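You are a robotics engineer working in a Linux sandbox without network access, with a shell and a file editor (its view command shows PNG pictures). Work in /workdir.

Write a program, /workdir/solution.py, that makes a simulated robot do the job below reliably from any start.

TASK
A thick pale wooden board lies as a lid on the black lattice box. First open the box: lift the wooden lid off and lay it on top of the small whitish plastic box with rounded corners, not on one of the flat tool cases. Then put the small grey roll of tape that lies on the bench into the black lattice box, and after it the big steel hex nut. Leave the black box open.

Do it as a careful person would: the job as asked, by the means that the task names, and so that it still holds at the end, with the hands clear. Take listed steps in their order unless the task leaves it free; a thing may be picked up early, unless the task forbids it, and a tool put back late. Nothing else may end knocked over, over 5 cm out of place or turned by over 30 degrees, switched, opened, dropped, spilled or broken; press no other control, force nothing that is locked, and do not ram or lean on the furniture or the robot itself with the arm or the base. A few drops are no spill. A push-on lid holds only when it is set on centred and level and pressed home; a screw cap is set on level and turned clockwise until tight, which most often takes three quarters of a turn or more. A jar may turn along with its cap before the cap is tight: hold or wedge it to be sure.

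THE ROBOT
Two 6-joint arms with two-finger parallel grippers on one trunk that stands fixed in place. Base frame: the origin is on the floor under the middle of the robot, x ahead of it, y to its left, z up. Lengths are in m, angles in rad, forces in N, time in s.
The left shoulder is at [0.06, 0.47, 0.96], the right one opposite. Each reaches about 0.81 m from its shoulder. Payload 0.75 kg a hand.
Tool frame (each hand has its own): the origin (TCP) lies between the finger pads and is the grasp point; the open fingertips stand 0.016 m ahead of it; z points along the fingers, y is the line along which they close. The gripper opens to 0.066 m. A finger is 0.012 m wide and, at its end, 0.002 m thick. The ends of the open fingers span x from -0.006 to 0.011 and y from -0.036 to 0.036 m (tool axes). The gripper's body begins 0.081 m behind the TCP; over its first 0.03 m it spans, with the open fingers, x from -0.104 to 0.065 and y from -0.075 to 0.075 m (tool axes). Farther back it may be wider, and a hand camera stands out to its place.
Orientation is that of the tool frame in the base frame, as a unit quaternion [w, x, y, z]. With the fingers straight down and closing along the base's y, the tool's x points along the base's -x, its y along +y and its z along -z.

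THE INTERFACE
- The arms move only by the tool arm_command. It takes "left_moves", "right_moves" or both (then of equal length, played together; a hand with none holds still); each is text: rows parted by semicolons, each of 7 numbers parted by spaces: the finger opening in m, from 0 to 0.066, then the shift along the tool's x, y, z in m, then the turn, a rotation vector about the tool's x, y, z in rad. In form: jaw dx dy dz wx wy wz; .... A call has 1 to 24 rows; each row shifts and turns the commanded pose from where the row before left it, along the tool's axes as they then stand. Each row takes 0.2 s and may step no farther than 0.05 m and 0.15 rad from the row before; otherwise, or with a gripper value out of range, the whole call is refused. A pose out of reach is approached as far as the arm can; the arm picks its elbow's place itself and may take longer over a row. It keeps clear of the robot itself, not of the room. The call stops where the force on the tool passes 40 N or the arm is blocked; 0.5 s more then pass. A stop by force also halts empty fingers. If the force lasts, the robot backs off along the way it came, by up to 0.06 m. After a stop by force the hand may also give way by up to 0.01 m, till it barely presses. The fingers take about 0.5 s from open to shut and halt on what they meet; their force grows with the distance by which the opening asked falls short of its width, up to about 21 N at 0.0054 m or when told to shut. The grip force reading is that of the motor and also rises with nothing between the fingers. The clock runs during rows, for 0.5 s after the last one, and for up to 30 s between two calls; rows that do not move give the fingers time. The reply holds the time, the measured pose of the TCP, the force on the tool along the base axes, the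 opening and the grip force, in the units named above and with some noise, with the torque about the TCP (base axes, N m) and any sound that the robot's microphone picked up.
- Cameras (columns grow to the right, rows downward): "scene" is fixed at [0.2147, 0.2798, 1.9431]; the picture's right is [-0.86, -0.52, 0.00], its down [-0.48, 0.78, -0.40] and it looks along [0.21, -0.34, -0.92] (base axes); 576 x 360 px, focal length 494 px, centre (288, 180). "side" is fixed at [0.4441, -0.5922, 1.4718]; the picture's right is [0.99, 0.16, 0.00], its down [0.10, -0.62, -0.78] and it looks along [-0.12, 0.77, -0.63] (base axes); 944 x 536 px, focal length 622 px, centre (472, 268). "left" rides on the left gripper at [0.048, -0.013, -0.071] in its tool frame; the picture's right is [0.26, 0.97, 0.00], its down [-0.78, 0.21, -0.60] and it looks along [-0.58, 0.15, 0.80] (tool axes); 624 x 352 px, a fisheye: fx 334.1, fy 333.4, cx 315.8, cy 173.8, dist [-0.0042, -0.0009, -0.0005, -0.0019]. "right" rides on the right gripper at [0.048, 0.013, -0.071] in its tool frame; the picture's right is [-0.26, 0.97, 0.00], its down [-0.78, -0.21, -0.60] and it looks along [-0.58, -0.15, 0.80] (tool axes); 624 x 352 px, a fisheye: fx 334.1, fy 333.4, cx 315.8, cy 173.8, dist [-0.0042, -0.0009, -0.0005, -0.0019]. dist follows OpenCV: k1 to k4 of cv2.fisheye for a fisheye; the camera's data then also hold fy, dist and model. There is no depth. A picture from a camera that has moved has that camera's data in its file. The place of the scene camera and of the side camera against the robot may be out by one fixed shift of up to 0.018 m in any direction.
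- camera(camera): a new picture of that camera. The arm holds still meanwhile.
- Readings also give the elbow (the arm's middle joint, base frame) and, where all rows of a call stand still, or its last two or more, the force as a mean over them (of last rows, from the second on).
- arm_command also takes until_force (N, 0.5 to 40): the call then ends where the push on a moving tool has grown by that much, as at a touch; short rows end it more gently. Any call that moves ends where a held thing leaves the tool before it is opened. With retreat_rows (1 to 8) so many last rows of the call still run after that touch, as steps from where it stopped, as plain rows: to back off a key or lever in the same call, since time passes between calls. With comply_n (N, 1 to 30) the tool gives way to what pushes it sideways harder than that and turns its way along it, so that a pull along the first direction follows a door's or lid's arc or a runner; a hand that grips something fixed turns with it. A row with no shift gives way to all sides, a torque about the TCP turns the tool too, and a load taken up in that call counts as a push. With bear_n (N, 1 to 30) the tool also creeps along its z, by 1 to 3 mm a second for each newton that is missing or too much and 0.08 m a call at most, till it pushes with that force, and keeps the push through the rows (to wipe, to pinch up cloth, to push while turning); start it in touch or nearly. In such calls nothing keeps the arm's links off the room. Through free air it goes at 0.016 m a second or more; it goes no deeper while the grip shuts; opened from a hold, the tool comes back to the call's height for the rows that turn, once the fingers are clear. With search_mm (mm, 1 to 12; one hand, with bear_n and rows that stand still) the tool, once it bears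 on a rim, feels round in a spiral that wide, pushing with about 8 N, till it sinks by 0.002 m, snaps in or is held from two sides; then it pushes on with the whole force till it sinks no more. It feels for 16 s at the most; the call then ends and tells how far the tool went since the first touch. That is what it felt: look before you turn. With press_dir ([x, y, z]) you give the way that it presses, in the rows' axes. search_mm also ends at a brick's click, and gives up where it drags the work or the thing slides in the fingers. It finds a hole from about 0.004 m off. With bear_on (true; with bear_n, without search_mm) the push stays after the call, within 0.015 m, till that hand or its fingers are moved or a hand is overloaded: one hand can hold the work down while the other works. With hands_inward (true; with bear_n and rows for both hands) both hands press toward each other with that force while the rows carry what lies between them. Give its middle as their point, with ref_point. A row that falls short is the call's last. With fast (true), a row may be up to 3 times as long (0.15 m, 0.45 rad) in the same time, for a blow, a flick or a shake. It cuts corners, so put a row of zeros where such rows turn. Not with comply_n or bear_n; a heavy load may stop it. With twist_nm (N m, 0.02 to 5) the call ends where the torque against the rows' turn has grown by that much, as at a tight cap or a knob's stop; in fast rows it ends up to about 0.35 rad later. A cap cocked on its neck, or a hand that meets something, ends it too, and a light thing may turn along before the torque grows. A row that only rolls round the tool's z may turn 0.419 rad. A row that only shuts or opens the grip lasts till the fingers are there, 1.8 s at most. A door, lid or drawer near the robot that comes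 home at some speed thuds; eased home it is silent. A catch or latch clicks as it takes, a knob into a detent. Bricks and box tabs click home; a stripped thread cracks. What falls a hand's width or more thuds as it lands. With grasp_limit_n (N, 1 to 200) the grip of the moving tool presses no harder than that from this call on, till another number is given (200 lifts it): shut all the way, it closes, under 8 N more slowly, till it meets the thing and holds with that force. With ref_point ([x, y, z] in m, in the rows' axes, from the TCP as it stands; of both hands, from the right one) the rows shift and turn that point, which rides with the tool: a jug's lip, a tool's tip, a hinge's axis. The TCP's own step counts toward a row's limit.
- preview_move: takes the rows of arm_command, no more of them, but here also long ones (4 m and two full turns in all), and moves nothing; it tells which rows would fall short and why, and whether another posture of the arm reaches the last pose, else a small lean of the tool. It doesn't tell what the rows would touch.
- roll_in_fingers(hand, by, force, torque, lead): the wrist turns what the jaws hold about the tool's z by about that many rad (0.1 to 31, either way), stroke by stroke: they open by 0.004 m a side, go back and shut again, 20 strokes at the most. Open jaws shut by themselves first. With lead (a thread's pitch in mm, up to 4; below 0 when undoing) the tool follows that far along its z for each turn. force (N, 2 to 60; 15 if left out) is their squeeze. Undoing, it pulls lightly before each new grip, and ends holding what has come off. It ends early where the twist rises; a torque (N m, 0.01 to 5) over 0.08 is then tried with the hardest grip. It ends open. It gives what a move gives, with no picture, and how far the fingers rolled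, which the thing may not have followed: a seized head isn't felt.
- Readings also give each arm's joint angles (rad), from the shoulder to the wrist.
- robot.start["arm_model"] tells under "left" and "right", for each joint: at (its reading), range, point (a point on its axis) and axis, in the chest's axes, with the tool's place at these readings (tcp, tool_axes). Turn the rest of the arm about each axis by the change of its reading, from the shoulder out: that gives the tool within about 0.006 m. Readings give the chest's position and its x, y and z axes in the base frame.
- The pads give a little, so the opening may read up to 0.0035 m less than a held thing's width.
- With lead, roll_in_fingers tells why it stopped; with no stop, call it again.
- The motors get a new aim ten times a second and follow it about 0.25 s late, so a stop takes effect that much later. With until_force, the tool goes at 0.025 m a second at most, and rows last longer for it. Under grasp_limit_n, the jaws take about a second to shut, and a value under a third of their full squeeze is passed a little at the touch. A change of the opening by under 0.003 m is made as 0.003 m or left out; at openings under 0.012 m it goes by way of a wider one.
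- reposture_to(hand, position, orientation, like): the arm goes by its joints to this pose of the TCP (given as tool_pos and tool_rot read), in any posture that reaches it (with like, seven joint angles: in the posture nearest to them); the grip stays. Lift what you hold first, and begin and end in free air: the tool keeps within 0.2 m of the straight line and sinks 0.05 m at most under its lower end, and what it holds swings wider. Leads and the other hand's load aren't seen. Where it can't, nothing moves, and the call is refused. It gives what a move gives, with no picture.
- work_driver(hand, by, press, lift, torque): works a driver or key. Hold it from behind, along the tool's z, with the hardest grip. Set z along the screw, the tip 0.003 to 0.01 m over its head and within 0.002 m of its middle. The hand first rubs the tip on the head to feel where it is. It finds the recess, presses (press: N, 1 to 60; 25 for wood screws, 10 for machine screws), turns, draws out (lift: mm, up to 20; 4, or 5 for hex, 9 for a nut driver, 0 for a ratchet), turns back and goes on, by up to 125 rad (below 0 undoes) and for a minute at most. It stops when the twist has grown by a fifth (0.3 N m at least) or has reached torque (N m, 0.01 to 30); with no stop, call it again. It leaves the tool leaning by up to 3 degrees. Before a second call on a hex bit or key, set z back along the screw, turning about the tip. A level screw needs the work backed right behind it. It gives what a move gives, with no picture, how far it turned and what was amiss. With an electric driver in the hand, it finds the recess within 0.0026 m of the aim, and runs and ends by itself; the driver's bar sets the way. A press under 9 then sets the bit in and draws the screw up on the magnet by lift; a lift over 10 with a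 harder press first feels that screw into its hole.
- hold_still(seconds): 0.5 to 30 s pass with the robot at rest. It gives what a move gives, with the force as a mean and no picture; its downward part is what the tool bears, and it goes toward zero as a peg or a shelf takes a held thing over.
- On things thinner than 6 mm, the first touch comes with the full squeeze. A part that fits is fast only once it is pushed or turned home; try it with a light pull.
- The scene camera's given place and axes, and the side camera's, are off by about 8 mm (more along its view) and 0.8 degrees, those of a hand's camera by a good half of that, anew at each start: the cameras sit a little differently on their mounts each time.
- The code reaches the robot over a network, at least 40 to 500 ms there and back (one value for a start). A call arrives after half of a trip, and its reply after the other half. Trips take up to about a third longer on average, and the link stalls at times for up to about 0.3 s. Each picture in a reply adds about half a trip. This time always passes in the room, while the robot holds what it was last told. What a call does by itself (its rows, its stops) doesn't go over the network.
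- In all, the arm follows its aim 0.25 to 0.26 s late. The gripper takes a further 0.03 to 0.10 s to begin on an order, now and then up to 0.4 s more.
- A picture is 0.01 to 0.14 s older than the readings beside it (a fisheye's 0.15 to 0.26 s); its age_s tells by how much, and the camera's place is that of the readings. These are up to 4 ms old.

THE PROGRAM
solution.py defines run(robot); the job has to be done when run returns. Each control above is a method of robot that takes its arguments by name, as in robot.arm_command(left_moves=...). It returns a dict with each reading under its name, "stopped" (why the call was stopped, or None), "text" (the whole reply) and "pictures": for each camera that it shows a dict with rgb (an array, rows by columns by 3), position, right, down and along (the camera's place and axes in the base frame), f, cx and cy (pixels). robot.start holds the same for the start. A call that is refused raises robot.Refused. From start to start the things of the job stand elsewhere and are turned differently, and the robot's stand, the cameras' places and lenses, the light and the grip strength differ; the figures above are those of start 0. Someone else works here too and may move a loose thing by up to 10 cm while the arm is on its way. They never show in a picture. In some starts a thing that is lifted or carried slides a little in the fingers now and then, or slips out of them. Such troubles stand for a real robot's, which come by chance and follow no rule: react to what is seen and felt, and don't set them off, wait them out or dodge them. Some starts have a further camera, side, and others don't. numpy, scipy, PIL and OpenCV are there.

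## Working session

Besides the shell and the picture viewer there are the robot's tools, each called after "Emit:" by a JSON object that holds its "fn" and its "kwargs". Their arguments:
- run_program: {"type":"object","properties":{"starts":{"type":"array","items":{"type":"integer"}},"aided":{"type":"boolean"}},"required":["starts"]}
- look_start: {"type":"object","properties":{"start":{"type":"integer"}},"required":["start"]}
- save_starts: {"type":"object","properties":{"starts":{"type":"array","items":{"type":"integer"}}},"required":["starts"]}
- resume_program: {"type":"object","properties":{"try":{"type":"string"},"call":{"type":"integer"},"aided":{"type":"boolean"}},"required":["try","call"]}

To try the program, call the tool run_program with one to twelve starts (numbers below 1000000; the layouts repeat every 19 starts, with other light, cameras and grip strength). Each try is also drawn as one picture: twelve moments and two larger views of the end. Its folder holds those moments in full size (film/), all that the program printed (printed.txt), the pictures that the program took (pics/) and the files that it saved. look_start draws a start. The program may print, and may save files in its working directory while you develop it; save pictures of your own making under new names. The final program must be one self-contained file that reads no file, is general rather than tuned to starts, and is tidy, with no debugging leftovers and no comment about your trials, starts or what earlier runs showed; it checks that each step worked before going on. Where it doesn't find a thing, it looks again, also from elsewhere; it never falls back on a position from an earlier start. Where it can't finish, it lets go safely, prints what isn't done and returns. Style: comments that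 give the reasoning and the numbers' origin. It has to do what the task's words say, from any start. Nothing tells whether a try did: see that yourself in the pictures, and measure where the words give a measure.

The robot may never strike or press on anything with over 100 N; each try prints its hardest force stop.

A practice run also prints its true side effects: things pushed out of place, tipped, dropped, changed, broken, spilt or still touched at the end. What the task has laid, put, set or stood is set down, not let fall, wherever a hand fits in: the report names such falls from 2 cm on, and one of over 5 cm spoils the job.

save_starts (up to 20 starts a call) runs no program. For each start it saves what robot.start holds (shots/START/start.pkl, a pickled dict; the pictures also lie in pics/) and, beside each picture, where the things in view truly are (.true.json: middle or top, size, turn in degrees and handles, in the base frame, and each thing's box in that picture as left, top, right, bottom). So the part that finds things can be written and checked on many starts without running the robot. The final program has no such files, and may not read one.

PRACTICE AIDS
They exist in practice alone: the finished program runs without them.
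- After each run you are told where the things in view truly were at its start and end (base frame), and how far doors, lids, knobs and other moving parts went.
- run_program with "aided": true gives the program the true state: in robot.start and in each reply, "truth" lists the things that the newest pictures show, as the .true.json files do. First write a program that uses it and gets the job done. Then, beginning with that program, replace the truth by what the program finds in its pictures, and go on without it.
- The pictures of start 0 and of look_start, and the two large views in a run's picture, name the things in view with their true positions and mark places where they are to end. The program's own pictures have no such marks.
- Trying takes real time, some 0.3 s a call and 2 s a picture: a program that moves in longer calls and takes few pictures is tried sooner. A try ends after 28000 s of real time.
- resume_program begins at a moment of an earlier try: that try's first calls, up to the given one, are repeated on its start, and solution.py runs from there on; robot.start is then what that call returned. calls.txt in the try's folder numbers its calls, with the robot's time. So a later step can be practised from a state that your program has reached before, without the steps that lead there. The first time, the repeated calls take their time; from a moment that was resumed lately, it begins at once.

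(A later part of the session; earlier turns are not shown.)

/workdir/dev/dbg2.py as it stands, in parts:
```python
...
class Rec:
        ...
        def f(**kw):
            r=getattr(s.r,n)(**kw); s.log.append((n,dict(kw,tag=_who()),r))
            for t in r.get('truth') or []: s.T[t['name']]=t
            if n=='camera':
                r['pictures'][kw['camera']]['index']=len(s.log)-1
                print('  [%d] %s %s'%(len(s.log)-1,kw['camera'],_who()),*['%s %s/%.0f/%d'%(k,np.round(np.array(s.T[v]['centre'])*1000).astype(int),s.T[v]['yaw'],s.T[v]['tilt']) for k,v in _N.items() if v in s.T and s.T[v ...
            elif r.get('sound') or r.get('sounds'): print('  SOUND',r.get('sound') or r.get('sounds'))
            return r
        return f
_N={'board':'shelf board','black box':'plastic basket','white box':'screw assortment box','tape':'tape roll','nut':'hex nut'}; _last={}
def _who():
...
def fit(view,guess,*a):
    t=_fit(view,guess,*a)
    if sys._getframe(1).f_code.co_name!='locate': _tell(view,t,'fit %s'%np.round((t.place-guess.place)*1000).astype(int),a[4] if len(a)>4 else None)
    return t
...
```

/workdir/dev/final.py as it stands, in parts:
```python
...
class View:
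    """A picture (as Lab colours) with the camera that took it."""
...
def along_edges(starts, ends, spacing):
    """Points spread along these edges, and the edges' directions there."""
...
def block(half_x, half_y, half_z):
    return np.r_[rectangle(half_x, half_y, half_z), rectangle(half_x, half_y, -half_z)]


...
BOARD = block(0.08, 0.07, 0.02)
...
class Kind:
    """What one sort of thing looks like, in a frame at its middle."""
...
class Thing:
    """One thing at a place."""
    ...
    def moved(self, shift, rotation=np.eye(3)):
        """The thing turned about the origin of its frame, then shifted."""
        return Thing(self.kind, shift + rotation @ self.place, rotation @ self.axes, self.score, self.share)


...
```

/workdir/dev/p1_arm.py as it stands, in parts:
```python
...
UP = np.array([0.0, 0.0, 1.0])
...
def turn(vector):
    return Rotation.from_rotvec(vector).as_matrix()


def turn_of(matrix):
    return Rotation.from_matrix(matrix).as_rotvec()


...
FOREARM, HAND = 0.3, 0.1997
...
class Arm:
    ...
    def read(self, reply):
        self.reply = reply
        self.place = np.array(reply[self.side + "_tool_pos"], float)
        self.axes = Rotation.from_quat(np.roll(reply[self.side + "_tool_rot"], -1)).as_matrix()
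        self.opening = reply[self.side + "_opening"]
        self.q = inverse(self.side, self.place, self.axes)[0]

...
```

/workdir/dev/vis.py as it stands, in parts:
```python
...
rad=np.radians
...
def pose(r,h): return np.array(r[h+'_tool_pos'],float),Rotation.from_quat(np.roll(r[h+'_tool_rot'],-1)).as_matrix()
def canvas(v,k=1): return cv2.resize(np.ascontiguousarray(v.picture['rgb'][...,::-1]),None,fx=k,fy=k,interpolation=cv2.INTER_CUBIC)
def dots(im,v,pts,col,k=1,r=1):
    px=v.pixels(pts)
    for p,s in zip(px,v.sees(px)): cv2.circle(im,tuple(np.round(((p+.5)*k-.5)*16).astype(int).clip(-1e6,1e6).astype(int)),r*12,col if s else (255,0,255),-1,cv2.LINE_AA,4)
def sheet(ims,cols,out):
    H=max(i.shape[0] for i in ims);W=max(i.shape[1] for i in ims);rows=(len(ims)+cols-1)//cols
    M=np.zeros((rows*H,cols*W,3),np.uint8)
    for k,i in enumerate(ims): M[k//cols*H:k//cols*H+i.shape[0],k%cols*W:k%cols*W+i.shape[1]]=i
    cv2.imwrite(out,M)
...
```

View /workdir/dev/m1.png

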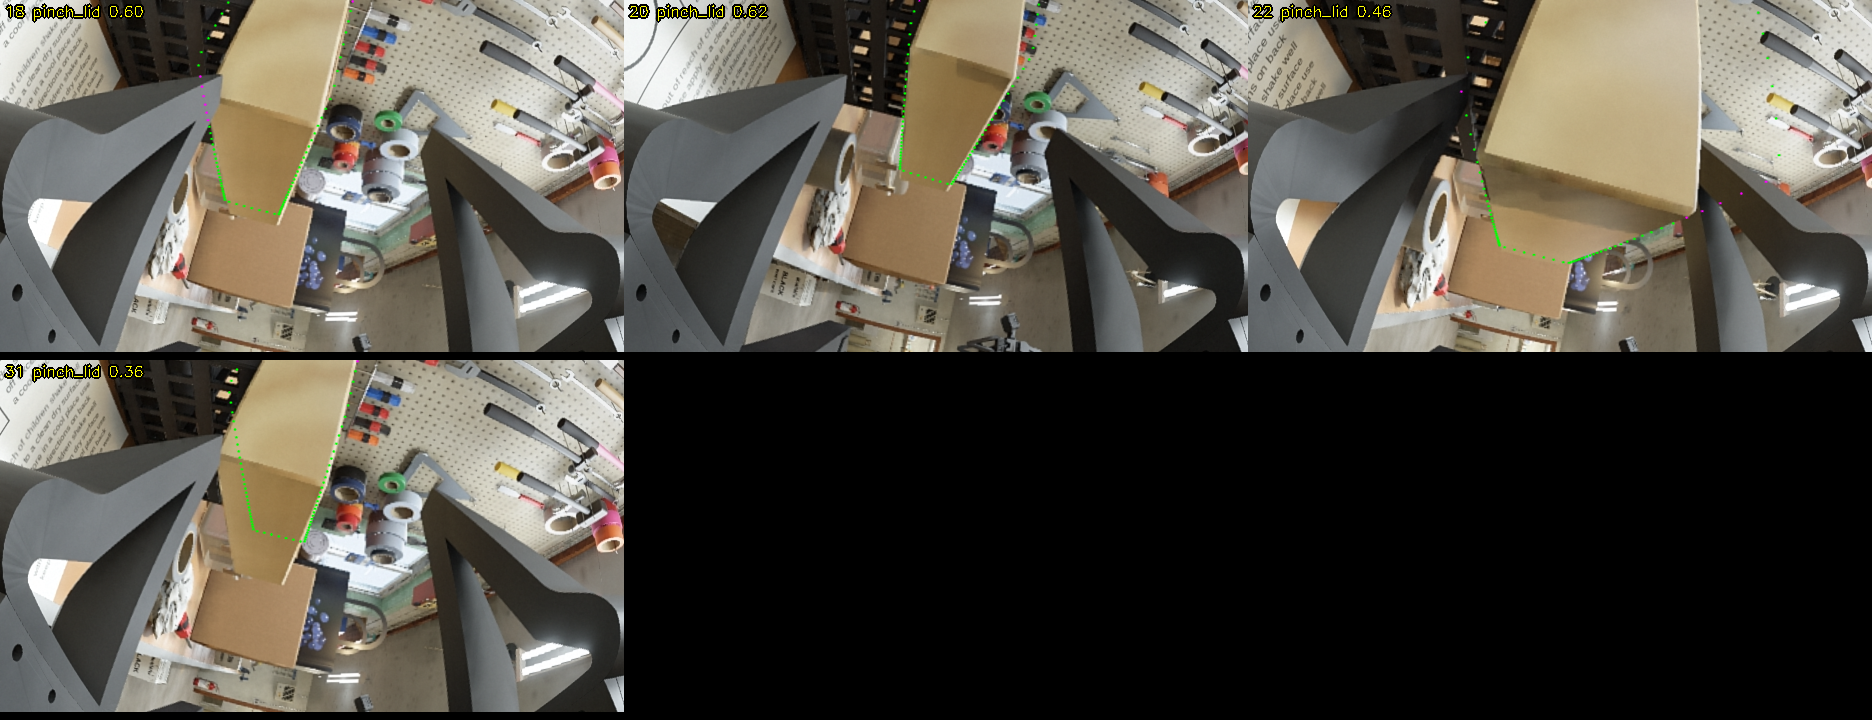

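```bash
cd /workdir/dev; sed -n 1,40p vis.py; cat > t15.py <<'E'
exec(open('/workdir/dev/vis.py').read()); exec(open('/workdir/dev/p4_plan.py').read())
import glob
def load(run):
    L,F=pickle.load(open(glob.glob('/workdir/runs/%s*/log.pkl'%run)[0],'rb')); return L,F
def handview(L,F,i):
    n,kw,r=L[i]; side=kw['camera']; v=View(r['pictures'][side]); f=[f for f in F if f[0]==i][0]
    v.eye=f[5]; v.clear=np.unpackbits(f[6])[:v.clear.size].reshape(v.clear.shape)
    last=[x for x in L[:i] if x[0]=='arm_command'][-1][2]
    T={}
    for x in L[:i+1]:
        for t in x[2].get('truth') or []: T[t['name']]=t
    return v,pose(last,side),T
E
cat > t16.py <<'E'
exec(open('/workdir/dev/t15.py').read())
L,F=load('023')
class Side(Kind):
    def edges(s,eye):
        p,d=Kind.edges(s,eye)
        if np.all(np.abs(eye[:2])>s.half[:2]+0.005):
            c=np.r_[np.sign(eye[:2])*(s.half[:2]-s.ch/2),0]; h=s.half[2]*UP
            p2,d2=along_edges(np.array([c-h,c+h]),np.array([c+h,c-h]),s.spacing/2); p,d=np.r_[p,p2],np.r_[d,d2]
        return p,d
ims=[]
for ch in (0.002,):
  K=Side('board',BOARD,BOARD[:4],yellower_inside,np.pi,outlined=np.r_[block(.08-ch,.07-ch,.02),block(.08,.07-ch,.02-ch),block(.08-ch,.07,.02-ch)]); K.ch=ch
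  for i in (18,20,22,31,40,42,47,56,65,81,93,98):
    v,(p,R),T=handview(L,F,i); t=T['shelf board']; lid=Thing(board,t['centre'],rad(t['yaw']))
    w=p-HAND*R[:,2]; res=[]
    for a in (-.1,-.05,0,.05,.1):
        g=lid.moved(-w).moved(w,turn(a*UP)); res.append(fit(v,g,0.008,0.007,0.04,0.04,K))
    s=max(res,key=lambda t:t.score); tw=lid.axes@s.axes.T
    print(ch,i,np.round([r.score for r in res],2),'twist',np.degrees(turn_of(tw)).round(1),'err',((p+tw@(s.place-p)-lid.place)*1e3).round())
    im=canvas(v); dots(im,v,s.place+K.edges((v.eye-s.place)@s.axes)[0]@s.axes.T,(0,255,0)); ims.append(im)
sheet(ims[:6],3,'/workdir/dev/m1.png')
E
python t16.py
```

```text
import pickle,json,glob,sys
for f in ('p1_arm.py','p2_see.py'): exec(open('/workdir/dev/'+f).read())
np.set_printoptions(precision=4,suppress=True,linewidth=200)
rad=np.radians
def start(s): return pickle.load(open(f'/workdir/shots/{s}/start.pkl','rb'))
def true_start(s):
    th={}
    for f in glob.glob(f'/workdir/shots/{s}/pics/*.true.json'):
        for t in json.load(open(f))['things']: th[t['name']]=t
    return th
def pose(r,h): return np.array(r[h+'_tool_pos'],float),Rotation.from_quat(np.roll(r[h+'_tool_rot'],-1)).as_matrix()
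def canvas(v,k=1): return cv2.resize(np.ascontiguousarray(v.picture['rgb'][...,::-1]),None,fx=k,fy=k,interpolation=cv2.INTER_CUBIC)
def dots(im,v,pts,col,k=1,r=1):
    px=v.pixels(pts)
    for p,s in zip(px,v.sees(px)): cv2.circle(im,tuple(np.round(((p+.5)*k-.5)*16).astype(int).clip(-1e6,1e6).astype(int)),r*12,col if s else (255,0,255),-1,cv2.LINE_AA,4)
def sheet(ims,cols,out):
    H=max(i.shape[0] for i in ims);W=max(i.shape[1] for i in ims);rows=(len(ims)+cols-1)//cols
    M=np.zeros((rows*H,cols*W,3),np.uint8)
    for k,i in enumerate(ims): M[k//cols*H:k//cols*H+i.shape[0],k%cols*W:k%cols*W+i.shape[1]]=i
    cv2.imwrite(out,M)
def label(im,t,y=16): cv2.putText(im,t,(4,y),0,.5,(0,0,0),3); cv2.putText(im,t,(4,y),0,.5,(0,255,255),1); return im
exec(open('/workdir/dev/p3_things.py').read())
class Eye:
    def __init__(s,st,h):
        v=View(st['pictures'][h]); p,R=pose(st,h)
        n,s.sc,_=match_edges(v,lambda e:finger_edges(st[h+'_opening']),lambda n:(p+R@n,R),[.004]*3,dark_inside,(32,8))
        s.shift=n; s.mount=R.T@(v.eye-p); s.turn=v.axes@R
    def view(s,pic,opening=.066):
        v=View(pic); R=v.axes.T@s.turn; p=v.eye-R@s.mount; v.eye=v.eye-R@s.shift; v.pivot=p; v.tool=R
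        for sg in(1,-1): v.cover(p+finger_corners(opening,sg)@R.T)
        return v
def tpose(t): return np.array(t['centre'],float),turn([0,0,rad(t['yaw'])])
def pics(L,cam):
    last=L[0][2]; T={t['name']:t for t in last.get('truth',[])}
    for i,(n,kw,r) in enumerate(L):
        if 'left_tool_pos' in r: last=r
        for t in r.get('truth') or []: T[t['name']]=t
        if n=='camera' and kw['camera']==cam: yield i,kw.get('tag',''),r['pictures'][cam],last,dict(T)
0.002 18 [0.6  0.29 0.33 0.32 0.33] twist [-1.  -0.9  6.4] err [-21. -21.  -6.]
0.002 20 [0.58 0.32 0.34 0.28 0.29] twist [-0.7  0.2  6.2] err [-23. -18.  -8.]
0.002 22 [0.26 0.25 0.2  0.23 0.15] twist [ 1.  -1.5  4.1] err [-28. -25.  -5.]
0.002 31 [0.6  0.31 0.31 0.3  0.22] twist [-1.  -0.9  6.5] err [-21. -21.  -7.]
0.002 40 [0.6  0.29 0.34 0.33 0.25] twist [-1.1 -0.9  6.5] err [-21. -22.  -6.]
0.002 42 [0.58 0.33 0.32 0.29 0.28] twist [-0.5  0.1  6.4] err [-23. -19.  -8.]
0.002 47 [0.41 0.23 0.13 0.2  0.21] twist [-0.7 -0.9  5.9] err [-24. -23.  -6.]
0.002 56 [0.6  0.31 0.34 0.33 0.31] twist [-1.  -1.1  6.5] err [-20. -22.  -6.]
0.002 65 [0.6  0.32 0.32 0.32 0.32] twist [-1.  -0.9  6.5] err [-21. -21.  -6.]
0.002 81 [0.6  0.31 0.34 0.33 0.31] twist [-1.1 -0.9  6.6] err [-21. -22.  -6.]
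0.002 93 [0.58 0.3  0.28 0.29 0.25] twist [-0.7  0.3  6.4] err [-23. -19.  -8.]
0.002 98 [0.43 0.31 0.32 0.31 0.36] twist [-0.8 -0.6  5.7] err [-24. -23.  -6.]
```

View /workdir/dev/m1.png

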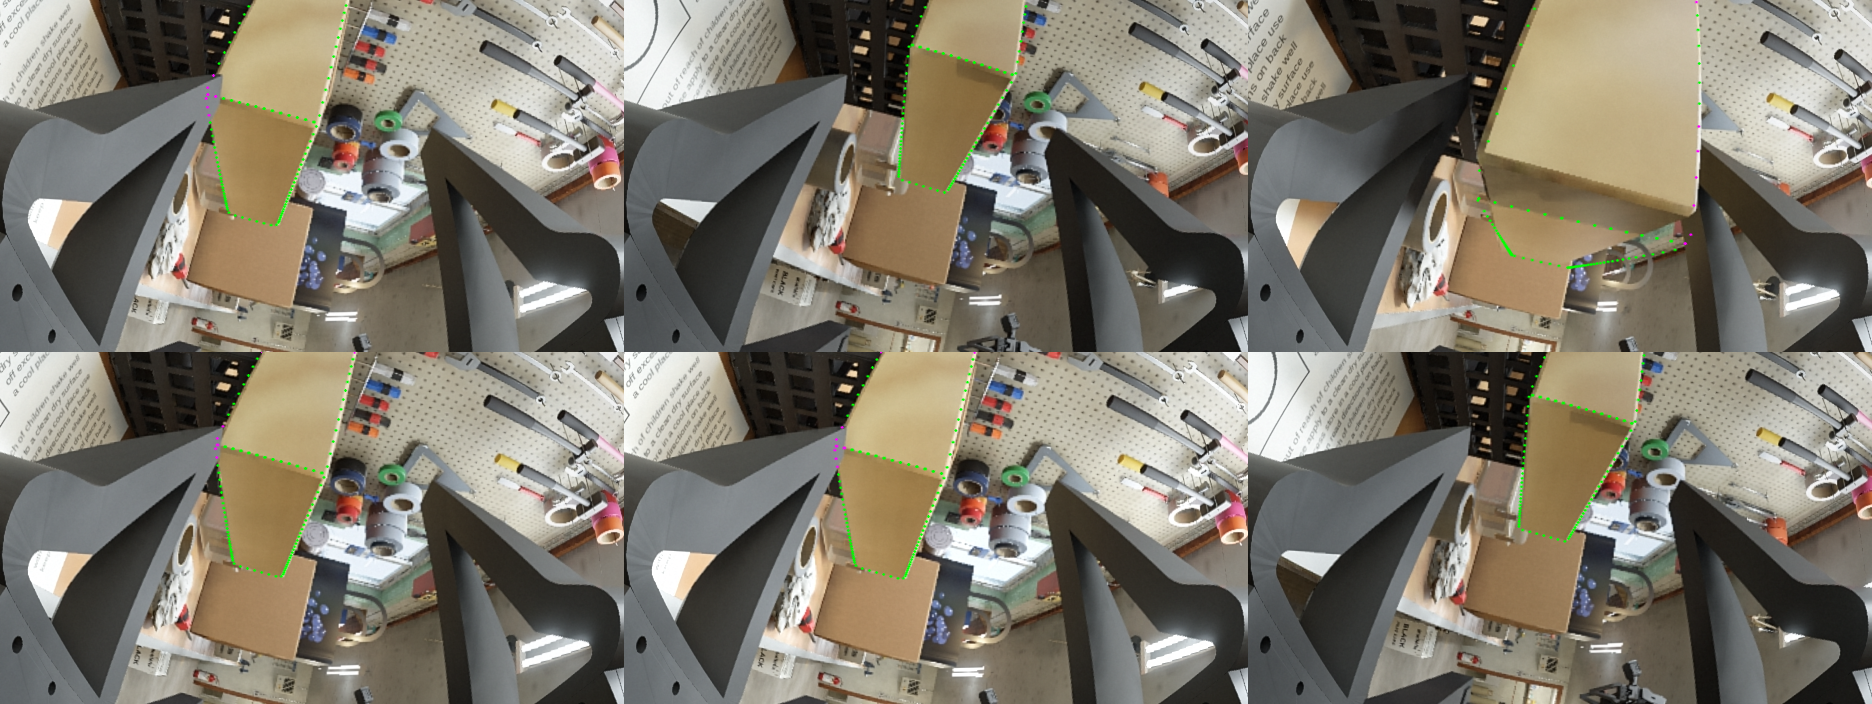

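```bash
cd /workdir/dev; ls; wc -l p*.py dbg2.py; cat mk.sh; cat p1_arm.py
```

```text
base0.py
cam.py
dbg.py
dbg2.py
e1.py
e10.py
e11.py
e12.py
e13.py
e2.py
e3.py
e4.py
e5.py
e6.py
e7.py
e8.py
e9.py
ed.py
final.py
m1.png
m2.png
m3.png
mk.sh
mont.py
ov.py
p1_arm.py
p2_see.py
p3_things.py
p4_old.py
p4_plan.py
p5_job.py
p5_old.py
shape.py
summ.py
t1.py
t10.py
t11.py
t12.py
t13.py
t14.py
t15.py
t16.py
t2.py
t3.py
t4.py
t5.py
t6.py
t7.py
t8.py
t9.py
tile.py
vis.py
  220 p1_arm.py
  126 p2_see.py
  184 p3_things.py
  219 p4_old.py
  238 p4_plan.py
  355 p5_job.py
  362 p5_old.py
   48 dbg2.py
 1752 total
#!/bin/sh
cd /workdir/dev; cat p1_arm.py p2_see.py p3_things.py p4_plan.py p5_job.py > final.py
if [ "$1" = final ]; then cp final.py ../solution.py; else cat final.py dbg2.py > ../solution.py; fi
python -m py_compile ../solution.py && wc -l final.py
import numpy as np
import cv2
from scipy.spatial.transform import Rotation

UP = np.array([0.0, 0.0, 1.0])
OPEN = 0.066    # widest finger opening
TIP = 0.016     # the fingertips stand this far ahead of the TCP


def unit(azimuth):
    return np.array([np.cos(azimuth), np.sin(azimuth), 0.0])


def turn(vector):
    return Rotation.from_rotvec(vector).as_matrix()


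def turn_of(matrix):
    return Rotation.from_matrix(matrix).as_rotvec()


def tool_axes(azimuth, tilt, roll=0.0):
    """Fingers tilted from straight down toward an azimuth, then rolled about themselves."""
    return turn([0, 0, azimuth]) @ turn([0, -tilt, 0]) @ np.diag([-1.0, 1, -1]) @ turn([0, 0, roll])


# ---------------------------------------------------------------- the arms

# Link lengths and joint ranges of robot.start["arm_model"], the ranges less a margin.
SHOULDER = {"left": np.array([0.06, 0.47, 0.96]), "right": np.array([0.06, -0.47, 0.96])}
UPPER_ARM = np.array([0.05955, 0.0, 0.3])
FOREARM, HAND = 0.3, 0.1997
STRETCH = 0.595     # farthest use of the 0.606 m from shoulder to wrist
JOINT_LOW = np.array([-2.9, -1.7, 0.0, -2.95, 0.2, -2.95])
JOINT_HIGH = np.array([2.9, 1.2, 2.9, 2.95, 2.12, 2.95])
FLANGE = np.array([[0, 0, 1.0], [0, 1, 0], [-1, 0, 0]])


def forward(side, q):
    """TCP and tool axes at these joint angles."""
    axes = turn([0, 0, q[0]]) @ turn([0, q[1], 0])
    place = SHOULDER[side] + axes @ UPPER_ARM
    axes = axes @ turn([0, q[2] - np.pi / 2, 0])
    place = place + FOREARM * axes[:, 0]
    axes = axes @ turn([q[3], 0, 0]) @ turn([0, q[4], 0]) @ turn([q[5], 0, 0])
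    return place + HAND * axes[:, 0], axes @ FLANGE


def inverse(side, place, axes):
    """Joint angles (elbow up, wrist bent forward) for a pose, and whether they reach it."""
    wrist = place - HAND * axes[:, 2] - SHOULDER[side]
    upper, full = np.linalg.norm(UPPER_ARM), np.linalg.norm(wrist)
    span = np.clip(full, 0.1, STRETCH)
    waist = np.arctan2(wrist[1], wrist[0])
    rise = np.arctan2(wrist[2], np.hypot(*wrist[:2]))
    upper_rise = rise + np.arccos((upper**2 + span**2 - FOREARM**2) / (2 * upper * span))
    fore_rise = rise - np.arccos((FOREARM**2 + span**2 - upper**2) / (2 * FOREARM * span))
    shoulder = np.arctan2(UPPER_ARM[2], UPPER_ARM[0]) - upper_rise
    m = (turn([0, 0, waist]) @ turn([0, -fore_rise, 0])).T @ axes @ FLANGE.T
    q = np.array([waist, shoulder, np.pi / 2 - shoulder - fore_rise, np.arctan2(m[1, 0], -m[2, 0]),
                  np.arccos(np.clip(m[0, 0], -1, 1)), np.arctan2(m[0, 1], m[0, 2])])
    inside = np.clip(q, JOINT_LOW, JOINT_HIGH)
    return inside, bool(span == full and np.all(inside == q))


def posed(side, q, axes):
    """The pose with waist, shoulder and elbow at these angles and the hand in these axes."""
    place, own = forward(side, np.r_[q, 0, 0, 0])
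    return place + HAND * (axes[:, 2] - own[:, 2]), axes


def leaned(side, place, axes):
    """The pose with the fingers leant outward just as far as it takes to reach it."""
    axis = np.cross(place - SHOULDER[side], UP)
    for angle in np.arange(0, 1.0, 0.04):
        tried = turn(angle * axis / np.linalg.norm(axis)) @ axes
        if inverse(side, place, tried)[1]:
            return place, tried
    return place, axes


class Arm:
    """One arm, led along straight lines.

    Weight and friction leave each soft joint off its command, by a centimetre and more at the
    fingers. So each joint is commanded ahead by its sag, and by its friction on the side that it
    is turning to. Both are learnt anew from every move through free air.
    """

    FRICTION = np.array([3, 18, 6, 2, 4, 3]) * 1e-3     # rad; rather too little than too much
    SLACK = np.array([2, 2, 3, 6, 6, 10]) * 1e-3        # rad that make about 1 mm at the fingers

    def __init__(self, robot, side):
        self.robot, self.side = robot, side
        self.jaw = OPEN
        self.sag, self.friction = np.zeros(6), self.FRICTION.copy()
        self.read(robot.start)
        self.take_over()

    def read(self, reply):
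        self.reply = reply
        self.place = np.array(reply[self.side + "_tool_pos"], float)
        self.axes = Rotation.from_quat(np.roll(reply[self.side + "_tool_rot"], -1)).as_matrix()
        self.opening = reply[self.side + "_opening"]
        self.q = inverse(self.side, self.place, self.axes)[0]

    def take_over(self):
        """At the start and after a stop, the robot's aim is the pose that it reads."""
        self.aim = self.goal = (self.place, self.axes)
        self.sense = np.zeros(6)

    def send(self, poses, **options):
        """Play these commanded poses as rows; False if the robot stopped on the way."""
        for first in range(0, len(poses), 24):
            rows = []
            for place, axes in poses[first:first + 24]:
                back = self.aim[1].T
                rows.append([self.jaw, *(back @ (place - self.aim[0])), *turn_of(back @ axes)])
                self.aim = (place, axes)
            text = "; ".join(" ".join("%.6f" % v for v in row) for row in rows)
            self.read(self.robot.arm_command(**{self.side + "_moves": text}, **options))
            if self.reply["stopped"] or any("reach" in key for key in self.reply):
                print("%s arm stopped: %s" % (self.side, self.reply["stopped"] or "out of reach"))
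                self.take_over()
                return False
        return True

    def way(self, stations, step, swing):
        """Joint angles along straight lines through the stations, easing in and out of each."""
        angles, last = [], self.goal
        for place, axes in stations:
            q0, q1 = inverse(self.side, *last)[0], inverse(self.side, place, axes)[0]
            count = int(1.5 * max(np.linalg.norm(place - last[0]) / step, np.abs(q1 - q0).max() / swing)) + 1
            small = turn_of(last[1].T @ axes)
            for u in eased(count):
                # In a wide turn the hand goes as the joints would, which keeps the wrist in its ranges.
                between = (last[1] @ turn(u * small) if np.abs(q1 - q0)[3:].max() < 1.0
                           else forward(self.side, q0 + u * (q1 - q0))[1])
                angles.append(inverse(self.side, last[0] + u * (place - last[0]), between)[0])
            last = (place, axes)
        return angles

    def move(self, *stations, step=0.04, swing=0.13, free=True):
        """Go through the stations (TCP, axes), with rows of about step m and swing rad at most."""
        angles = self.way(stations, step, swing)
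        return self.follow(angles, stations[-1], step, free)

    def follow(self, angles, goal, step, free):
        before = self.q.copy() if free else inverse(self.side, *self.goal)[0]
        poses, old_sense, turned = [], self.sense.copy(), np.zeros(6, bool)
        for q in angles:
            turning = np.abs(q - before) > self.SLACK
            self.sense[turning], before[turning] = np.sign(q - before)[turning], q[turning]
            turned |= turning
            pose = forward(self.side, q + self.sag + self.sense * self.friction)
            poses += split(poses[-1] if poses else self.aim, pose, max(1.2 * step, 0.012))
        self.goal = goal
        if not self.send(poses + poses[-1:]):
            return False
        if free:
            # What is missing after a joint has turned round may be friction as well as sag.
            missing = np.clip(angles[-1] - self.q, -0.03, 0.03) * turned
            friction = np.clip(self.friction + 0.4 * missing * self.sense * (self.sense != old_sense),
                               0.5 * self.FRICTION, 1.6 * self.FRICTION)
            self.sag = np.clip(self.sag + missing - (friction - self.friction) * self.sense, -0.07, 0.07)
            self.friction = friction
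        return True

    def bend(self, change, axes, swing=0.04, free=True):
        """Turn waist, shoulder and elbow by so much from where they are; the hand takes these axes."""
        start, spin, first = self.q.copy(), turn_of(self.axes.T @ axes), self.axes
        self.goal = (self.place, self.axes)
        # A joint that stands still is left in the middle of its friction, where it reads as no force.
        self.sense[1:3] = 0
        poses = [posed(self.side, start[:3] + u * np.asarray(change), first @ turn(u * spin))
                 for u in eased(int(1.5 * max(np.abs(change).max(), 0.7 * np.linalg.norm(spin)) / swing) + 2)]
        return self.follow([inverse(self.side, *pose)[0] for pose in poses], poses[-1], 0.04, free)

    def reach_out(self, place, axes):
        """Take a heavy load to a pose farther out, or to a point under it; False if it is not got there.

        Out there the shoulder can hold the load and lower it, but not raise it. And when shoulder
        and elbow turn together, their friction reads as a force that stops the arm. So the elbow
        lifts the load outward, the shoulder lets it down again, and so on by turns.
        """
        goal = inverse(self.side, place, axes)[0]
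        for _ in range(10):
            share = 1 / np.ceil(abs(goal[2] - self.q[2]) / 0.22 + 1e-6)
            if abs(goal[2] - self.q[2]) > 0.006:
                self.bend([0, 0, share * (goal[2] - self.q[2])], self.goal[1])
            radius = np.linalg.norm((self.place - HAND * self.axes[:, 2] - SHOULDER[self.side])[:2])
            self.bend([share * (goal[0] - self.q[0]), max(self.place[2] - place[2], 0) / radius, 0],
                      self.axes @ turn(share * turn_of(self.axes.T @ axes)))
            if np.linalg.norm((self.place - place)[:2]) < 0.004 and self.place[2] < place[2] + 0.006:
                return True
        return False

    def settle(self, within=0.0025, tries=3):
        """Repeat the last goal, with what was just learnt, till the reading agrees with it."""
        for _ in range(tries):
            if np.linalg.norm(self.place - self.goal[0]) < within:
                break
            if not self.move(self.goal, step=0.01):
                return False
        return True

    def grip(self, jaw, **options):
        self.jaw = jaw
        return self.send([self.aim] * 3, **options)


def eased(count):
    return 0.5 - 0.5 * np.cos(np.arange(1, count + 1) * np.pi / count)


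def split(start, end, step):
    """Poses from start to end, in steps within what a row allows (0.05 m, 0.15 rad)."""
    shift, spin = end[0] - start[0], turn_of(start[1].T @ end[1])
    count = int(max(np.linalg.norm(shift) / min(step, 0.049), np.linalg.norm(spin) / 0.147)) + 1
    return [(start[0] + u * shift, start[1] @ turn(u * spin)) for u in np.arange(1, count + 1) / count]
```

```bash
cd /workdir/dev; cat p2_see.py p3_things.py
```

```text
# ---------------------------------------------------------------- pictures

class View:
    """A picture (as Lab colours) with the camera that took it."""

    def __init__(self, picture):
        self.picture = picture
        self.eye = np.array(picture["position"], float)
        self.axes = np.array([picture["right"], picture["down"], picture["along"]], float)
        rgb = cv2.GaussianBlur(picture["rgb"].astype(np.float32) / 255, (0, 0), 0.7)
        self.lab = cv2.cvtColor(rgb, cv2.COLOR_RGB2Lab)
        self.clear = np.zeros(rgb.shape[:2], np.uint8)     # 1 where nothing known is in the way
        self.clear[2:-2, 2:-2] = 1
        self.pivot = self.eye

    def pixels(self, points):
        p, c = self.picture, (points - self.eye) @ self.axes.T
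        if p.get("model") == "fisheye":
            radius = np.hypot(c[..., 0], c[..., 1]) + 1e-9
            angle = np.minimum(np.arctan2(radius, c[..., 2]), 1.5)
            scale = angle * np.polyval([*p["dist"][::-1], 1], angle**2) / radius
        else:
            scale = 1 / np.maximum(c[..., 2], 1e-3)
        return c[..., :2] * scale[..., None] * [p["f"], p.get("fy", p["f"])] + [p["cx"] - 0.5, p["cy"] - 0.5]

    def colours(self, pixels):
        return lookup(self.lab, pixels)

    def sees(self, pixels):
        return lookup(self.clear, pixels, cv2.INTER_NEAREST) > 0

    def cover(self, corners):
        """Mark the picture as hidden by the convex body with these corners."""
        rim = silhouette(corners, self.eye)
        points = along_edges(rim, np.roll(rim, -1, 0), 0.006)[0]
        outline = [self.pixels(points).round().astype(np.int32)]
        cv2.fillPoly(self.clear, outline, 0)
        cv2.polylines(self.clear, outline, True, 0, 5)


def lookup(image, pixels, how=cv2.INTER_LINEAR):
    grid = pixels.astype(np.float32).reshape(len(pixels), -1, 2)
    return cv2.remap(image, grid, None, how).reshape(pixels.shape[:-1] + image.shape[2:])


def silhouette(corners, eye):
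    """Those corners of a convex body that outline it for this eye, clockwise as seen."""
    rays = corners - eye
    rays /= np.linalg.norm(rays, axis=1)[:, None]
    ahead = rays.mean(0) / np.linalg.norm(rays.mean(0))
    across = np.linalg.svd(ahead[None])[2][1]
    flat = rays @ np.array([across, np.cross(ahead, across)]).T / np.maximum(rays @ ahead, 0.02)[:, None]
    return corners[cv2.convexHull(flat.astype(np.float32), returnPoints=False)[:, 0]]


def along_edges(starts, ends, spacing):
    """Points spread along these edges, and the edges' directions there."""
    lengths = np.linalg.norm(ends - starts, axis=1) + 1e-9
    total = np.cumsum(lengths)
    marks = np.arange(spacing / 2, total[-1], spacing)
    edge = np.searchsorted(total, marks)
    directions = (ends - starts)[edge] / lengths[edge, None]
    return ends[edge] - directions * (total[edge] - marks)[:, None], directions


def match_edges(view, edges, place, spread, contrast, reaches):
    """Find the few numbers for which a model's edges lie on edges of the picture.

    place(numbers) gives the model's position and axes, spread says how unsure each number is,
    and edges(eye) gives points and directions of the edges that show from an eye in the model's
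    frame. Each round reads the contrast across every edge point, up to reach pixels to both sides,
    and then tries thousands of changes of the numbers against that table, closing in on the best.
    Returns the numbers, the mean edge score there (0 to 1) and the share of edge points in view.
    """
    random = np.random.default_rng(0)
    spread = np.asarray(spread, float)
    numbers, score, share = np.zeros(len(spread)), 0.0, 0.0
    for reach in reaches:
        position, axes = place(numbers)
        points, directions = edges((view.eye - position) @ axes)
        pixels = view.pixels(position + points @ axes.T)
        tangent = view.pixels(position + (points + 1e-4 * directions) @ axes.T) - pixels
        tangent /= np.linalg.norm(tangent, axis=1)[:, None] + 1e-12
        outward = tangent[:, ::-1] * [1, -1]
        offsets = np.arange(-reach - 2, reach + 2.1, 0.5)
        probes = pixels[:, None] + offsets[:, None] * outward[:, None]
        seen = view.sees(probes)
        share = seen[:, len(offsets) // 2].mean()
        if seen.any(1).sum() < 8:
            return numbers, 0.0, share
        colours = sum(view.colours(probes + k * tangent[:, None]) for k in (-1.5, 0, 1.5)) / 3
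        strength = contrast(colours[:, :-4], colours[:, 4:]).astype(np.float32) * (seen[:, :-4] & seen[:, 4:])
        # Strong edges count alike, yet keep their peak; hidden places count as a weak edge.
        table = strength / (cv2.dilate(strength, np.ones((1, 9))) + 4.0)
        table[~(seen[:, :-4] & seen[:, 4:])] = 0.25
        slopes = []
        for change in np.diag(spread) * 0.01:
            position, axes = place(numbers + change)
            slopes.append(((view.pixels(position + points @ axes.T) - pixels) * outward).sum(1) * 100)
        slopes = np.array(slopes)[:, seen.any(1)]
        table, seen = table[seen.any(1)], seen[seen.any(1), 2:-2]
        rows = np.arange(len(table))
        mean = np.zeros(len(spread))
        scatter = np.linalg.inv(np.eye(len(spread)) + slopes @ slopes.T / len(rows) * (1.5 / reach)**2)
        for _ in range(12):
            blur = np.sqrt(np.mean((scatter @ slopes) * slopes) * len(spread))
            soft = cv2.GaussianBlur(table, (0, 1), max(0.25 * blur, 0.3) * 2)
            tries = mean + random.standard_normal((3000, len(spread))) @ np.linalg.cholesky(scatter).T
            columns = np.clip(2 * (tries @ slopes + reach) + 0.5, 0, table.shape[1] - 1).astype(int)
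            value = soft[rows, columns].mean(1) - 0.004 * ((numbers / spread + tries)**2).sum(1)
            best = tries[np.argsort(value)[-40:]]
            mean, scatter = best.mean(0), 0.75 * np.cov(best.T) + 0.25 * scatter
        columns = np.clip(2 * (mean @ slopes + reach) + 0.5, 0, table.shape[1] - 1).astype(int)
        score = (table[rows, columns] * seen[rows, columns]).sum() / max(seen[rows, columns].sum(), 1)
        numbers = numbers + mean * spread
    return numbers, score, share


def any_contrast(inside, outside):
    return np.linalg.norm((outside - inside) * [1, 1.5, 1.5], axis=-1)


def dark_inside(inside, outside):
    return np.maximum(outside[..., 0] - inside[..., 0], 0)


# ---------------------------------------------------------------- the things and their looks

BENCH = 0.81    # height of the bench top


def ring(radius, height, count=24):
    angles = 2 * np.pi * np.arange(count) / count
    return np.c_[radius * np.cos(angles), radius * np.sin(angles), np.full(count, height)]


def rectangle(half_x, half_y, height, rounding=0.0):
    """Outline at a height, counter-clockwise from above like a ring."""
    arc = np.linspace(0, np.pi / 2, 4) if rounding else [0.0]
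    return np.array([[sx * (half_x - rounding), sy * (half_y - rounding), height] + rounding * unit(a + k * np.pi / 2)
                     for k, (sx, sy) in enumerate([(1, 1), (-1, 1), (-1, -1), (1, -1)]) for a in arc])


def block(half_x, half_y, half_z):
    return np.r_[rectangle(half_x, half_y, half_z), rectangle(half_x, half_y, -half_z)]


def loops(outlines, spacing):
    """Edge points of closed outlines, each clockwise as seen round the side that counts as inside."""
    return along_edges(np.concatenate(outlines), np.concatenate([np.roll(o, -1, 0) for o in outlines]), spacing)


def paler_inside(inside, outside):
    """Pale wood is lighter and less red than the bench, and yellower than white paper."""
    return np.maximum(np.maximum((outside - inside) @ [-1, 1, 0], (inside - outside)[..., 2] * (outside[..., 0] > 75)), 0)


def yellower_inside(inside, outside):
    return np.maximum(inside[..., 2] - outside[..., 2], 0) + 0.2 * any_contrast(inside, outside)


def greyer_inside(inside, outside):
    return np.maximum((outside - inside) @ [-0.4, 1, 1], 0)


def finger_corners(opening, sign):
    """A finger as a wedge in tool axes, from its tip to 0.06 m behind (read off the hand cameras)."""
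    inner = opening / 2
    return np.array([[0.009, inner, TIP], [-0.0013, inner, TIP], [0.019, inner + 0.033, TIP - 0.06],
                     [-0.0227, inner + 0.0058, TIP - 0.06], [0.026, inner + 0.0058, TIP - 0.06],
                     [-0.0227, inner + 0.033, TIP - 0.06]]) * [1, sign, 1]


def finger_edges(opening):
    starts, ends = [], []
    for sign in (1, -1):
        a, b, c, d = finger_corners(opening, sign)[:4]
        chain = np.array([b + (d - b) * 2 / 3, b, a, a + (c - a) * 2 / 3])[::sign]
        starts += list(chain[:-1])
        ends += list(chain[1:])
    return along_edges(np.array(starts), np.array(ends), 0.0015)


BOARD = block(0.08, 0.07, 0.02)
BASKET = block(0.10, 0.07, 0.045)


class Kind:
    """What one sort of thing looks like, in a frame at its middle."""

    def __init__(self, name, body, face, contrast, period, hole=None, outlined=None):
        self.name, self.body, self.contrast = name, body, contrast
        self.period = period        # it looks the same again after this turn; 0 if round
        self.half = np.abs(body).max(0)
        self.face = [face[::-1]] + ([] if hole is None else [hole])     # level outlines seen from above
        self.outlined = outlined    # corners of the part whose silhouette is matched instead
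        self.spacing = self.half[0] / 14

    def edges(self, eye):
        return loops(self.face if self.outlined is None else [silhouette(self.outlined, eye)], self.spacing)


LID = np.r_[rectangle(0.067, 0.052, 0.0135), rectangle(0.065, 0.05, 0.032, 0.013),
            rectangle(0.061, 0.046, 0.041, 0.009), rectangle(0.052, 0.037, 0.045)]
board = Kind("board", BOARD, BOARD[:4], paler_inside, np.pi)
board_side = Kind("board", BOARD, BOARD[:4], yellower_inside, np.pi, outlined=BOARD)     # as seen from beside it
basket = Kind("black box", BASKET, rectangle(0.102, 0.072, 0.02), dark_inside, np.pi, outlined=BASKET)
white = Kind("white box", block(0.065, 0.05, 0.045), rectangle(0.067, 0.052, 0.026, 0.008), greyer_inside, np.pi, outlined=LID)
tape = Kind("tape", np.r_[ring(0.03, 0.0175), ring(0.03, -0.0175)], ring(0.03, 0.0175), greyer_inside, 0,
            hole=ring(0.02, 0.0175))
nut = Kind("nut", np.r_[ring(0.015, 0.0065, 6), ring(0.015, -0.0065, 6)], ring(0.015, 0.0065, 6), greyer_inside,
           np.pi / 3, hole=ring(0.006, 0.0065))


def candidates(view, kind, height, low, high, count):
    """The likeliest (x, y, yaw) of a thing with its middle at this height, between two corners.

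    The picture is laid flat on the plane of the thing's face, where that has its true size and
    shape whatever the camera, and the outline is tried at every place and turn.
    """
    cell = 0.001 if kind is nut else 0.002
    pad = int(np.hypot(*kind.half[:2]) / cell) + 3
    xs, ys = (np.arange(a - pad * cell, b + pad * cell, cell) for a, b in zip(low, high))
    grid = np.stack(np.meshgrid(xs, ys, [height + kind.face[0][0, 2]], indexing="ij"), -1)[:, :, 0]
    pixels = view.pixels(grid)
    flat, seen = view.colours(pixels), view.sees(pixels)
    maps = []
    for k in range(16):
        step = np.round(2.3 * unit(k * np.pi / 8)[:2]).astype(int)
        contrast = kind.contrast(np.roll(flat, step, (0, 1)), np.roll(flat, -step, (0, 1))).astype(np.float32)
        known = np.roll(seen, step, (0, 1)) & np.roll(seen, -step, (0, 1))
        maps.append(np.where(known, contrast / (contrast + 8), 0.25).astype(np.float32))
    points, directions = loops(kind.face, 2.5 * kind.spacing)
    facing = np.arctan2(directions[:, 0], -directions[:, 1])
    best = np.zeros((len(xs) - 2 * pad, len(ys) - 2 * pad), np.float32)
    best_yaw = best.copy()
    for yaw in np.arange(0, kind.period + 1e-3, 2 * cell / np.hypot(*kind.half[:2])):
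        total = np.zeros_like(best)
        for (i, j), angle in zip(np.round((points @ turn([0, 0, yaw]).T)[:, :2] / cell).astype(int) + pad, facing + yaw):
            total += maps[round(angle * 8 / np.pi) % 16][i:i + best.shape[0], j:j + best.shape[1]]
        best_yaw[total > best] = yaw
        best = np.maximum(best, total)
    found = []
    for _ in range(count):
        i, j = np.unravel_index(best.argmax(), best.shape)
        found.append((xs[i + pad], ys[j + pad], best_yaw[i, j], best[i, j] / len(points)))
        cv2.circle(best, (int(j), int(i)), int(0.6 * kind.half[1] / cell), 0, -1)
    return found


class Thing:
    """One thing at a place."""

    def __init__(self, kind, place, axes, score=0.0, share=0.0):
        self.kind, self.place, self.score, self.share = kind, np.array(place, float), score, share
        self.axes = axes if np.ndim(axes) else turn([0, 0, axes])
        self.yaw = np.arctan2(self.axes[1, 0], self.axes[0, 0])

    def corners(self):
        return self.place + self.kind.body @ self.axes.T

    def local(self, point):
        return (point - self.place) @ self.axes

    def moved(self, shift, rotation=np.eye(3)):
        """The thing turned about the origin of its frame, then shifted."""
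        return Thing(self.kind, shift + rotation @ self.place, rotation @ self.axes, self.score, self.share)


def fit(view, guess, shift, rise, yaw, tilt, kind=None):
    """The thing as the picture has it, near a guess that is unsure by so many m and rad."""
    kind = kind or guess.kind

    def place(numbers):
        return guess.place + numbers[:3], turn(numbers[3:]) @ guess.axes

    scale = view.picture["f"] / np.linalg.norm(guess.place - view.eye)
    reach = int(np.clip(2.5 * scale * max(shift, yaw * kind.half[0]), 5, 70))
    numbers, score, share = match_edges(view, kind.edges, place, [shift, shift, rise, tilt, tilt, yaw],
                                        kind.contrast, (reach, max(reach // 3, 4), 4))
    return Thing(guess.kind, *place(numbers), score, share)


def at_height(view, thing, height):
    """The thing slid along the line of sight to its known height, and laid level."""
    ray = thing.place - view.eye
    return Thing(thing.kind, view.eye + ray * (height - view.eye[2]) / ray[2], thing.yaw, thing.score, thing.share)


def face_colours(view, thing, scale):
    """Colours on the thing's face outline, drawn at this scale round its middle."""
    points = loops(thing.kind.face[:1], thing.kind.spacing)[0] * [scale, scale, 1]
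    pixels = view.pixels(thing.place + points @ thing.axes.T)
    return view.colours(pixels)[view.sees(pixels)]


def locate(view, kind, height, low, high, expected=None):
    """Things of a kind with their middle at about this height, between two corners; the likeliest first.

    The score joins that of the flat search with that of the fit, where hidden edges count as weak.
    """
    guesses = [Thing(kind, [x, y, height], yaw, score) for x, y, yaw, score in candidates(view, kind, height, low, high, 5)]
    found = []
    for guess in guesses + ([Thing(kind, expected.place, expected.yaw, 0.6)] if expected else []):
        thing = fit(view, guess, 0.005, 0.008, 0.3 if kind is nut else 0.07, 0.01)
        thing.score = (guess.score + thing.score * thing.share + 0.25 * (1 - thing.share)) / 2
        found.append(thing)
    return sorted(found, key=lambda thing: -thing.score)
```

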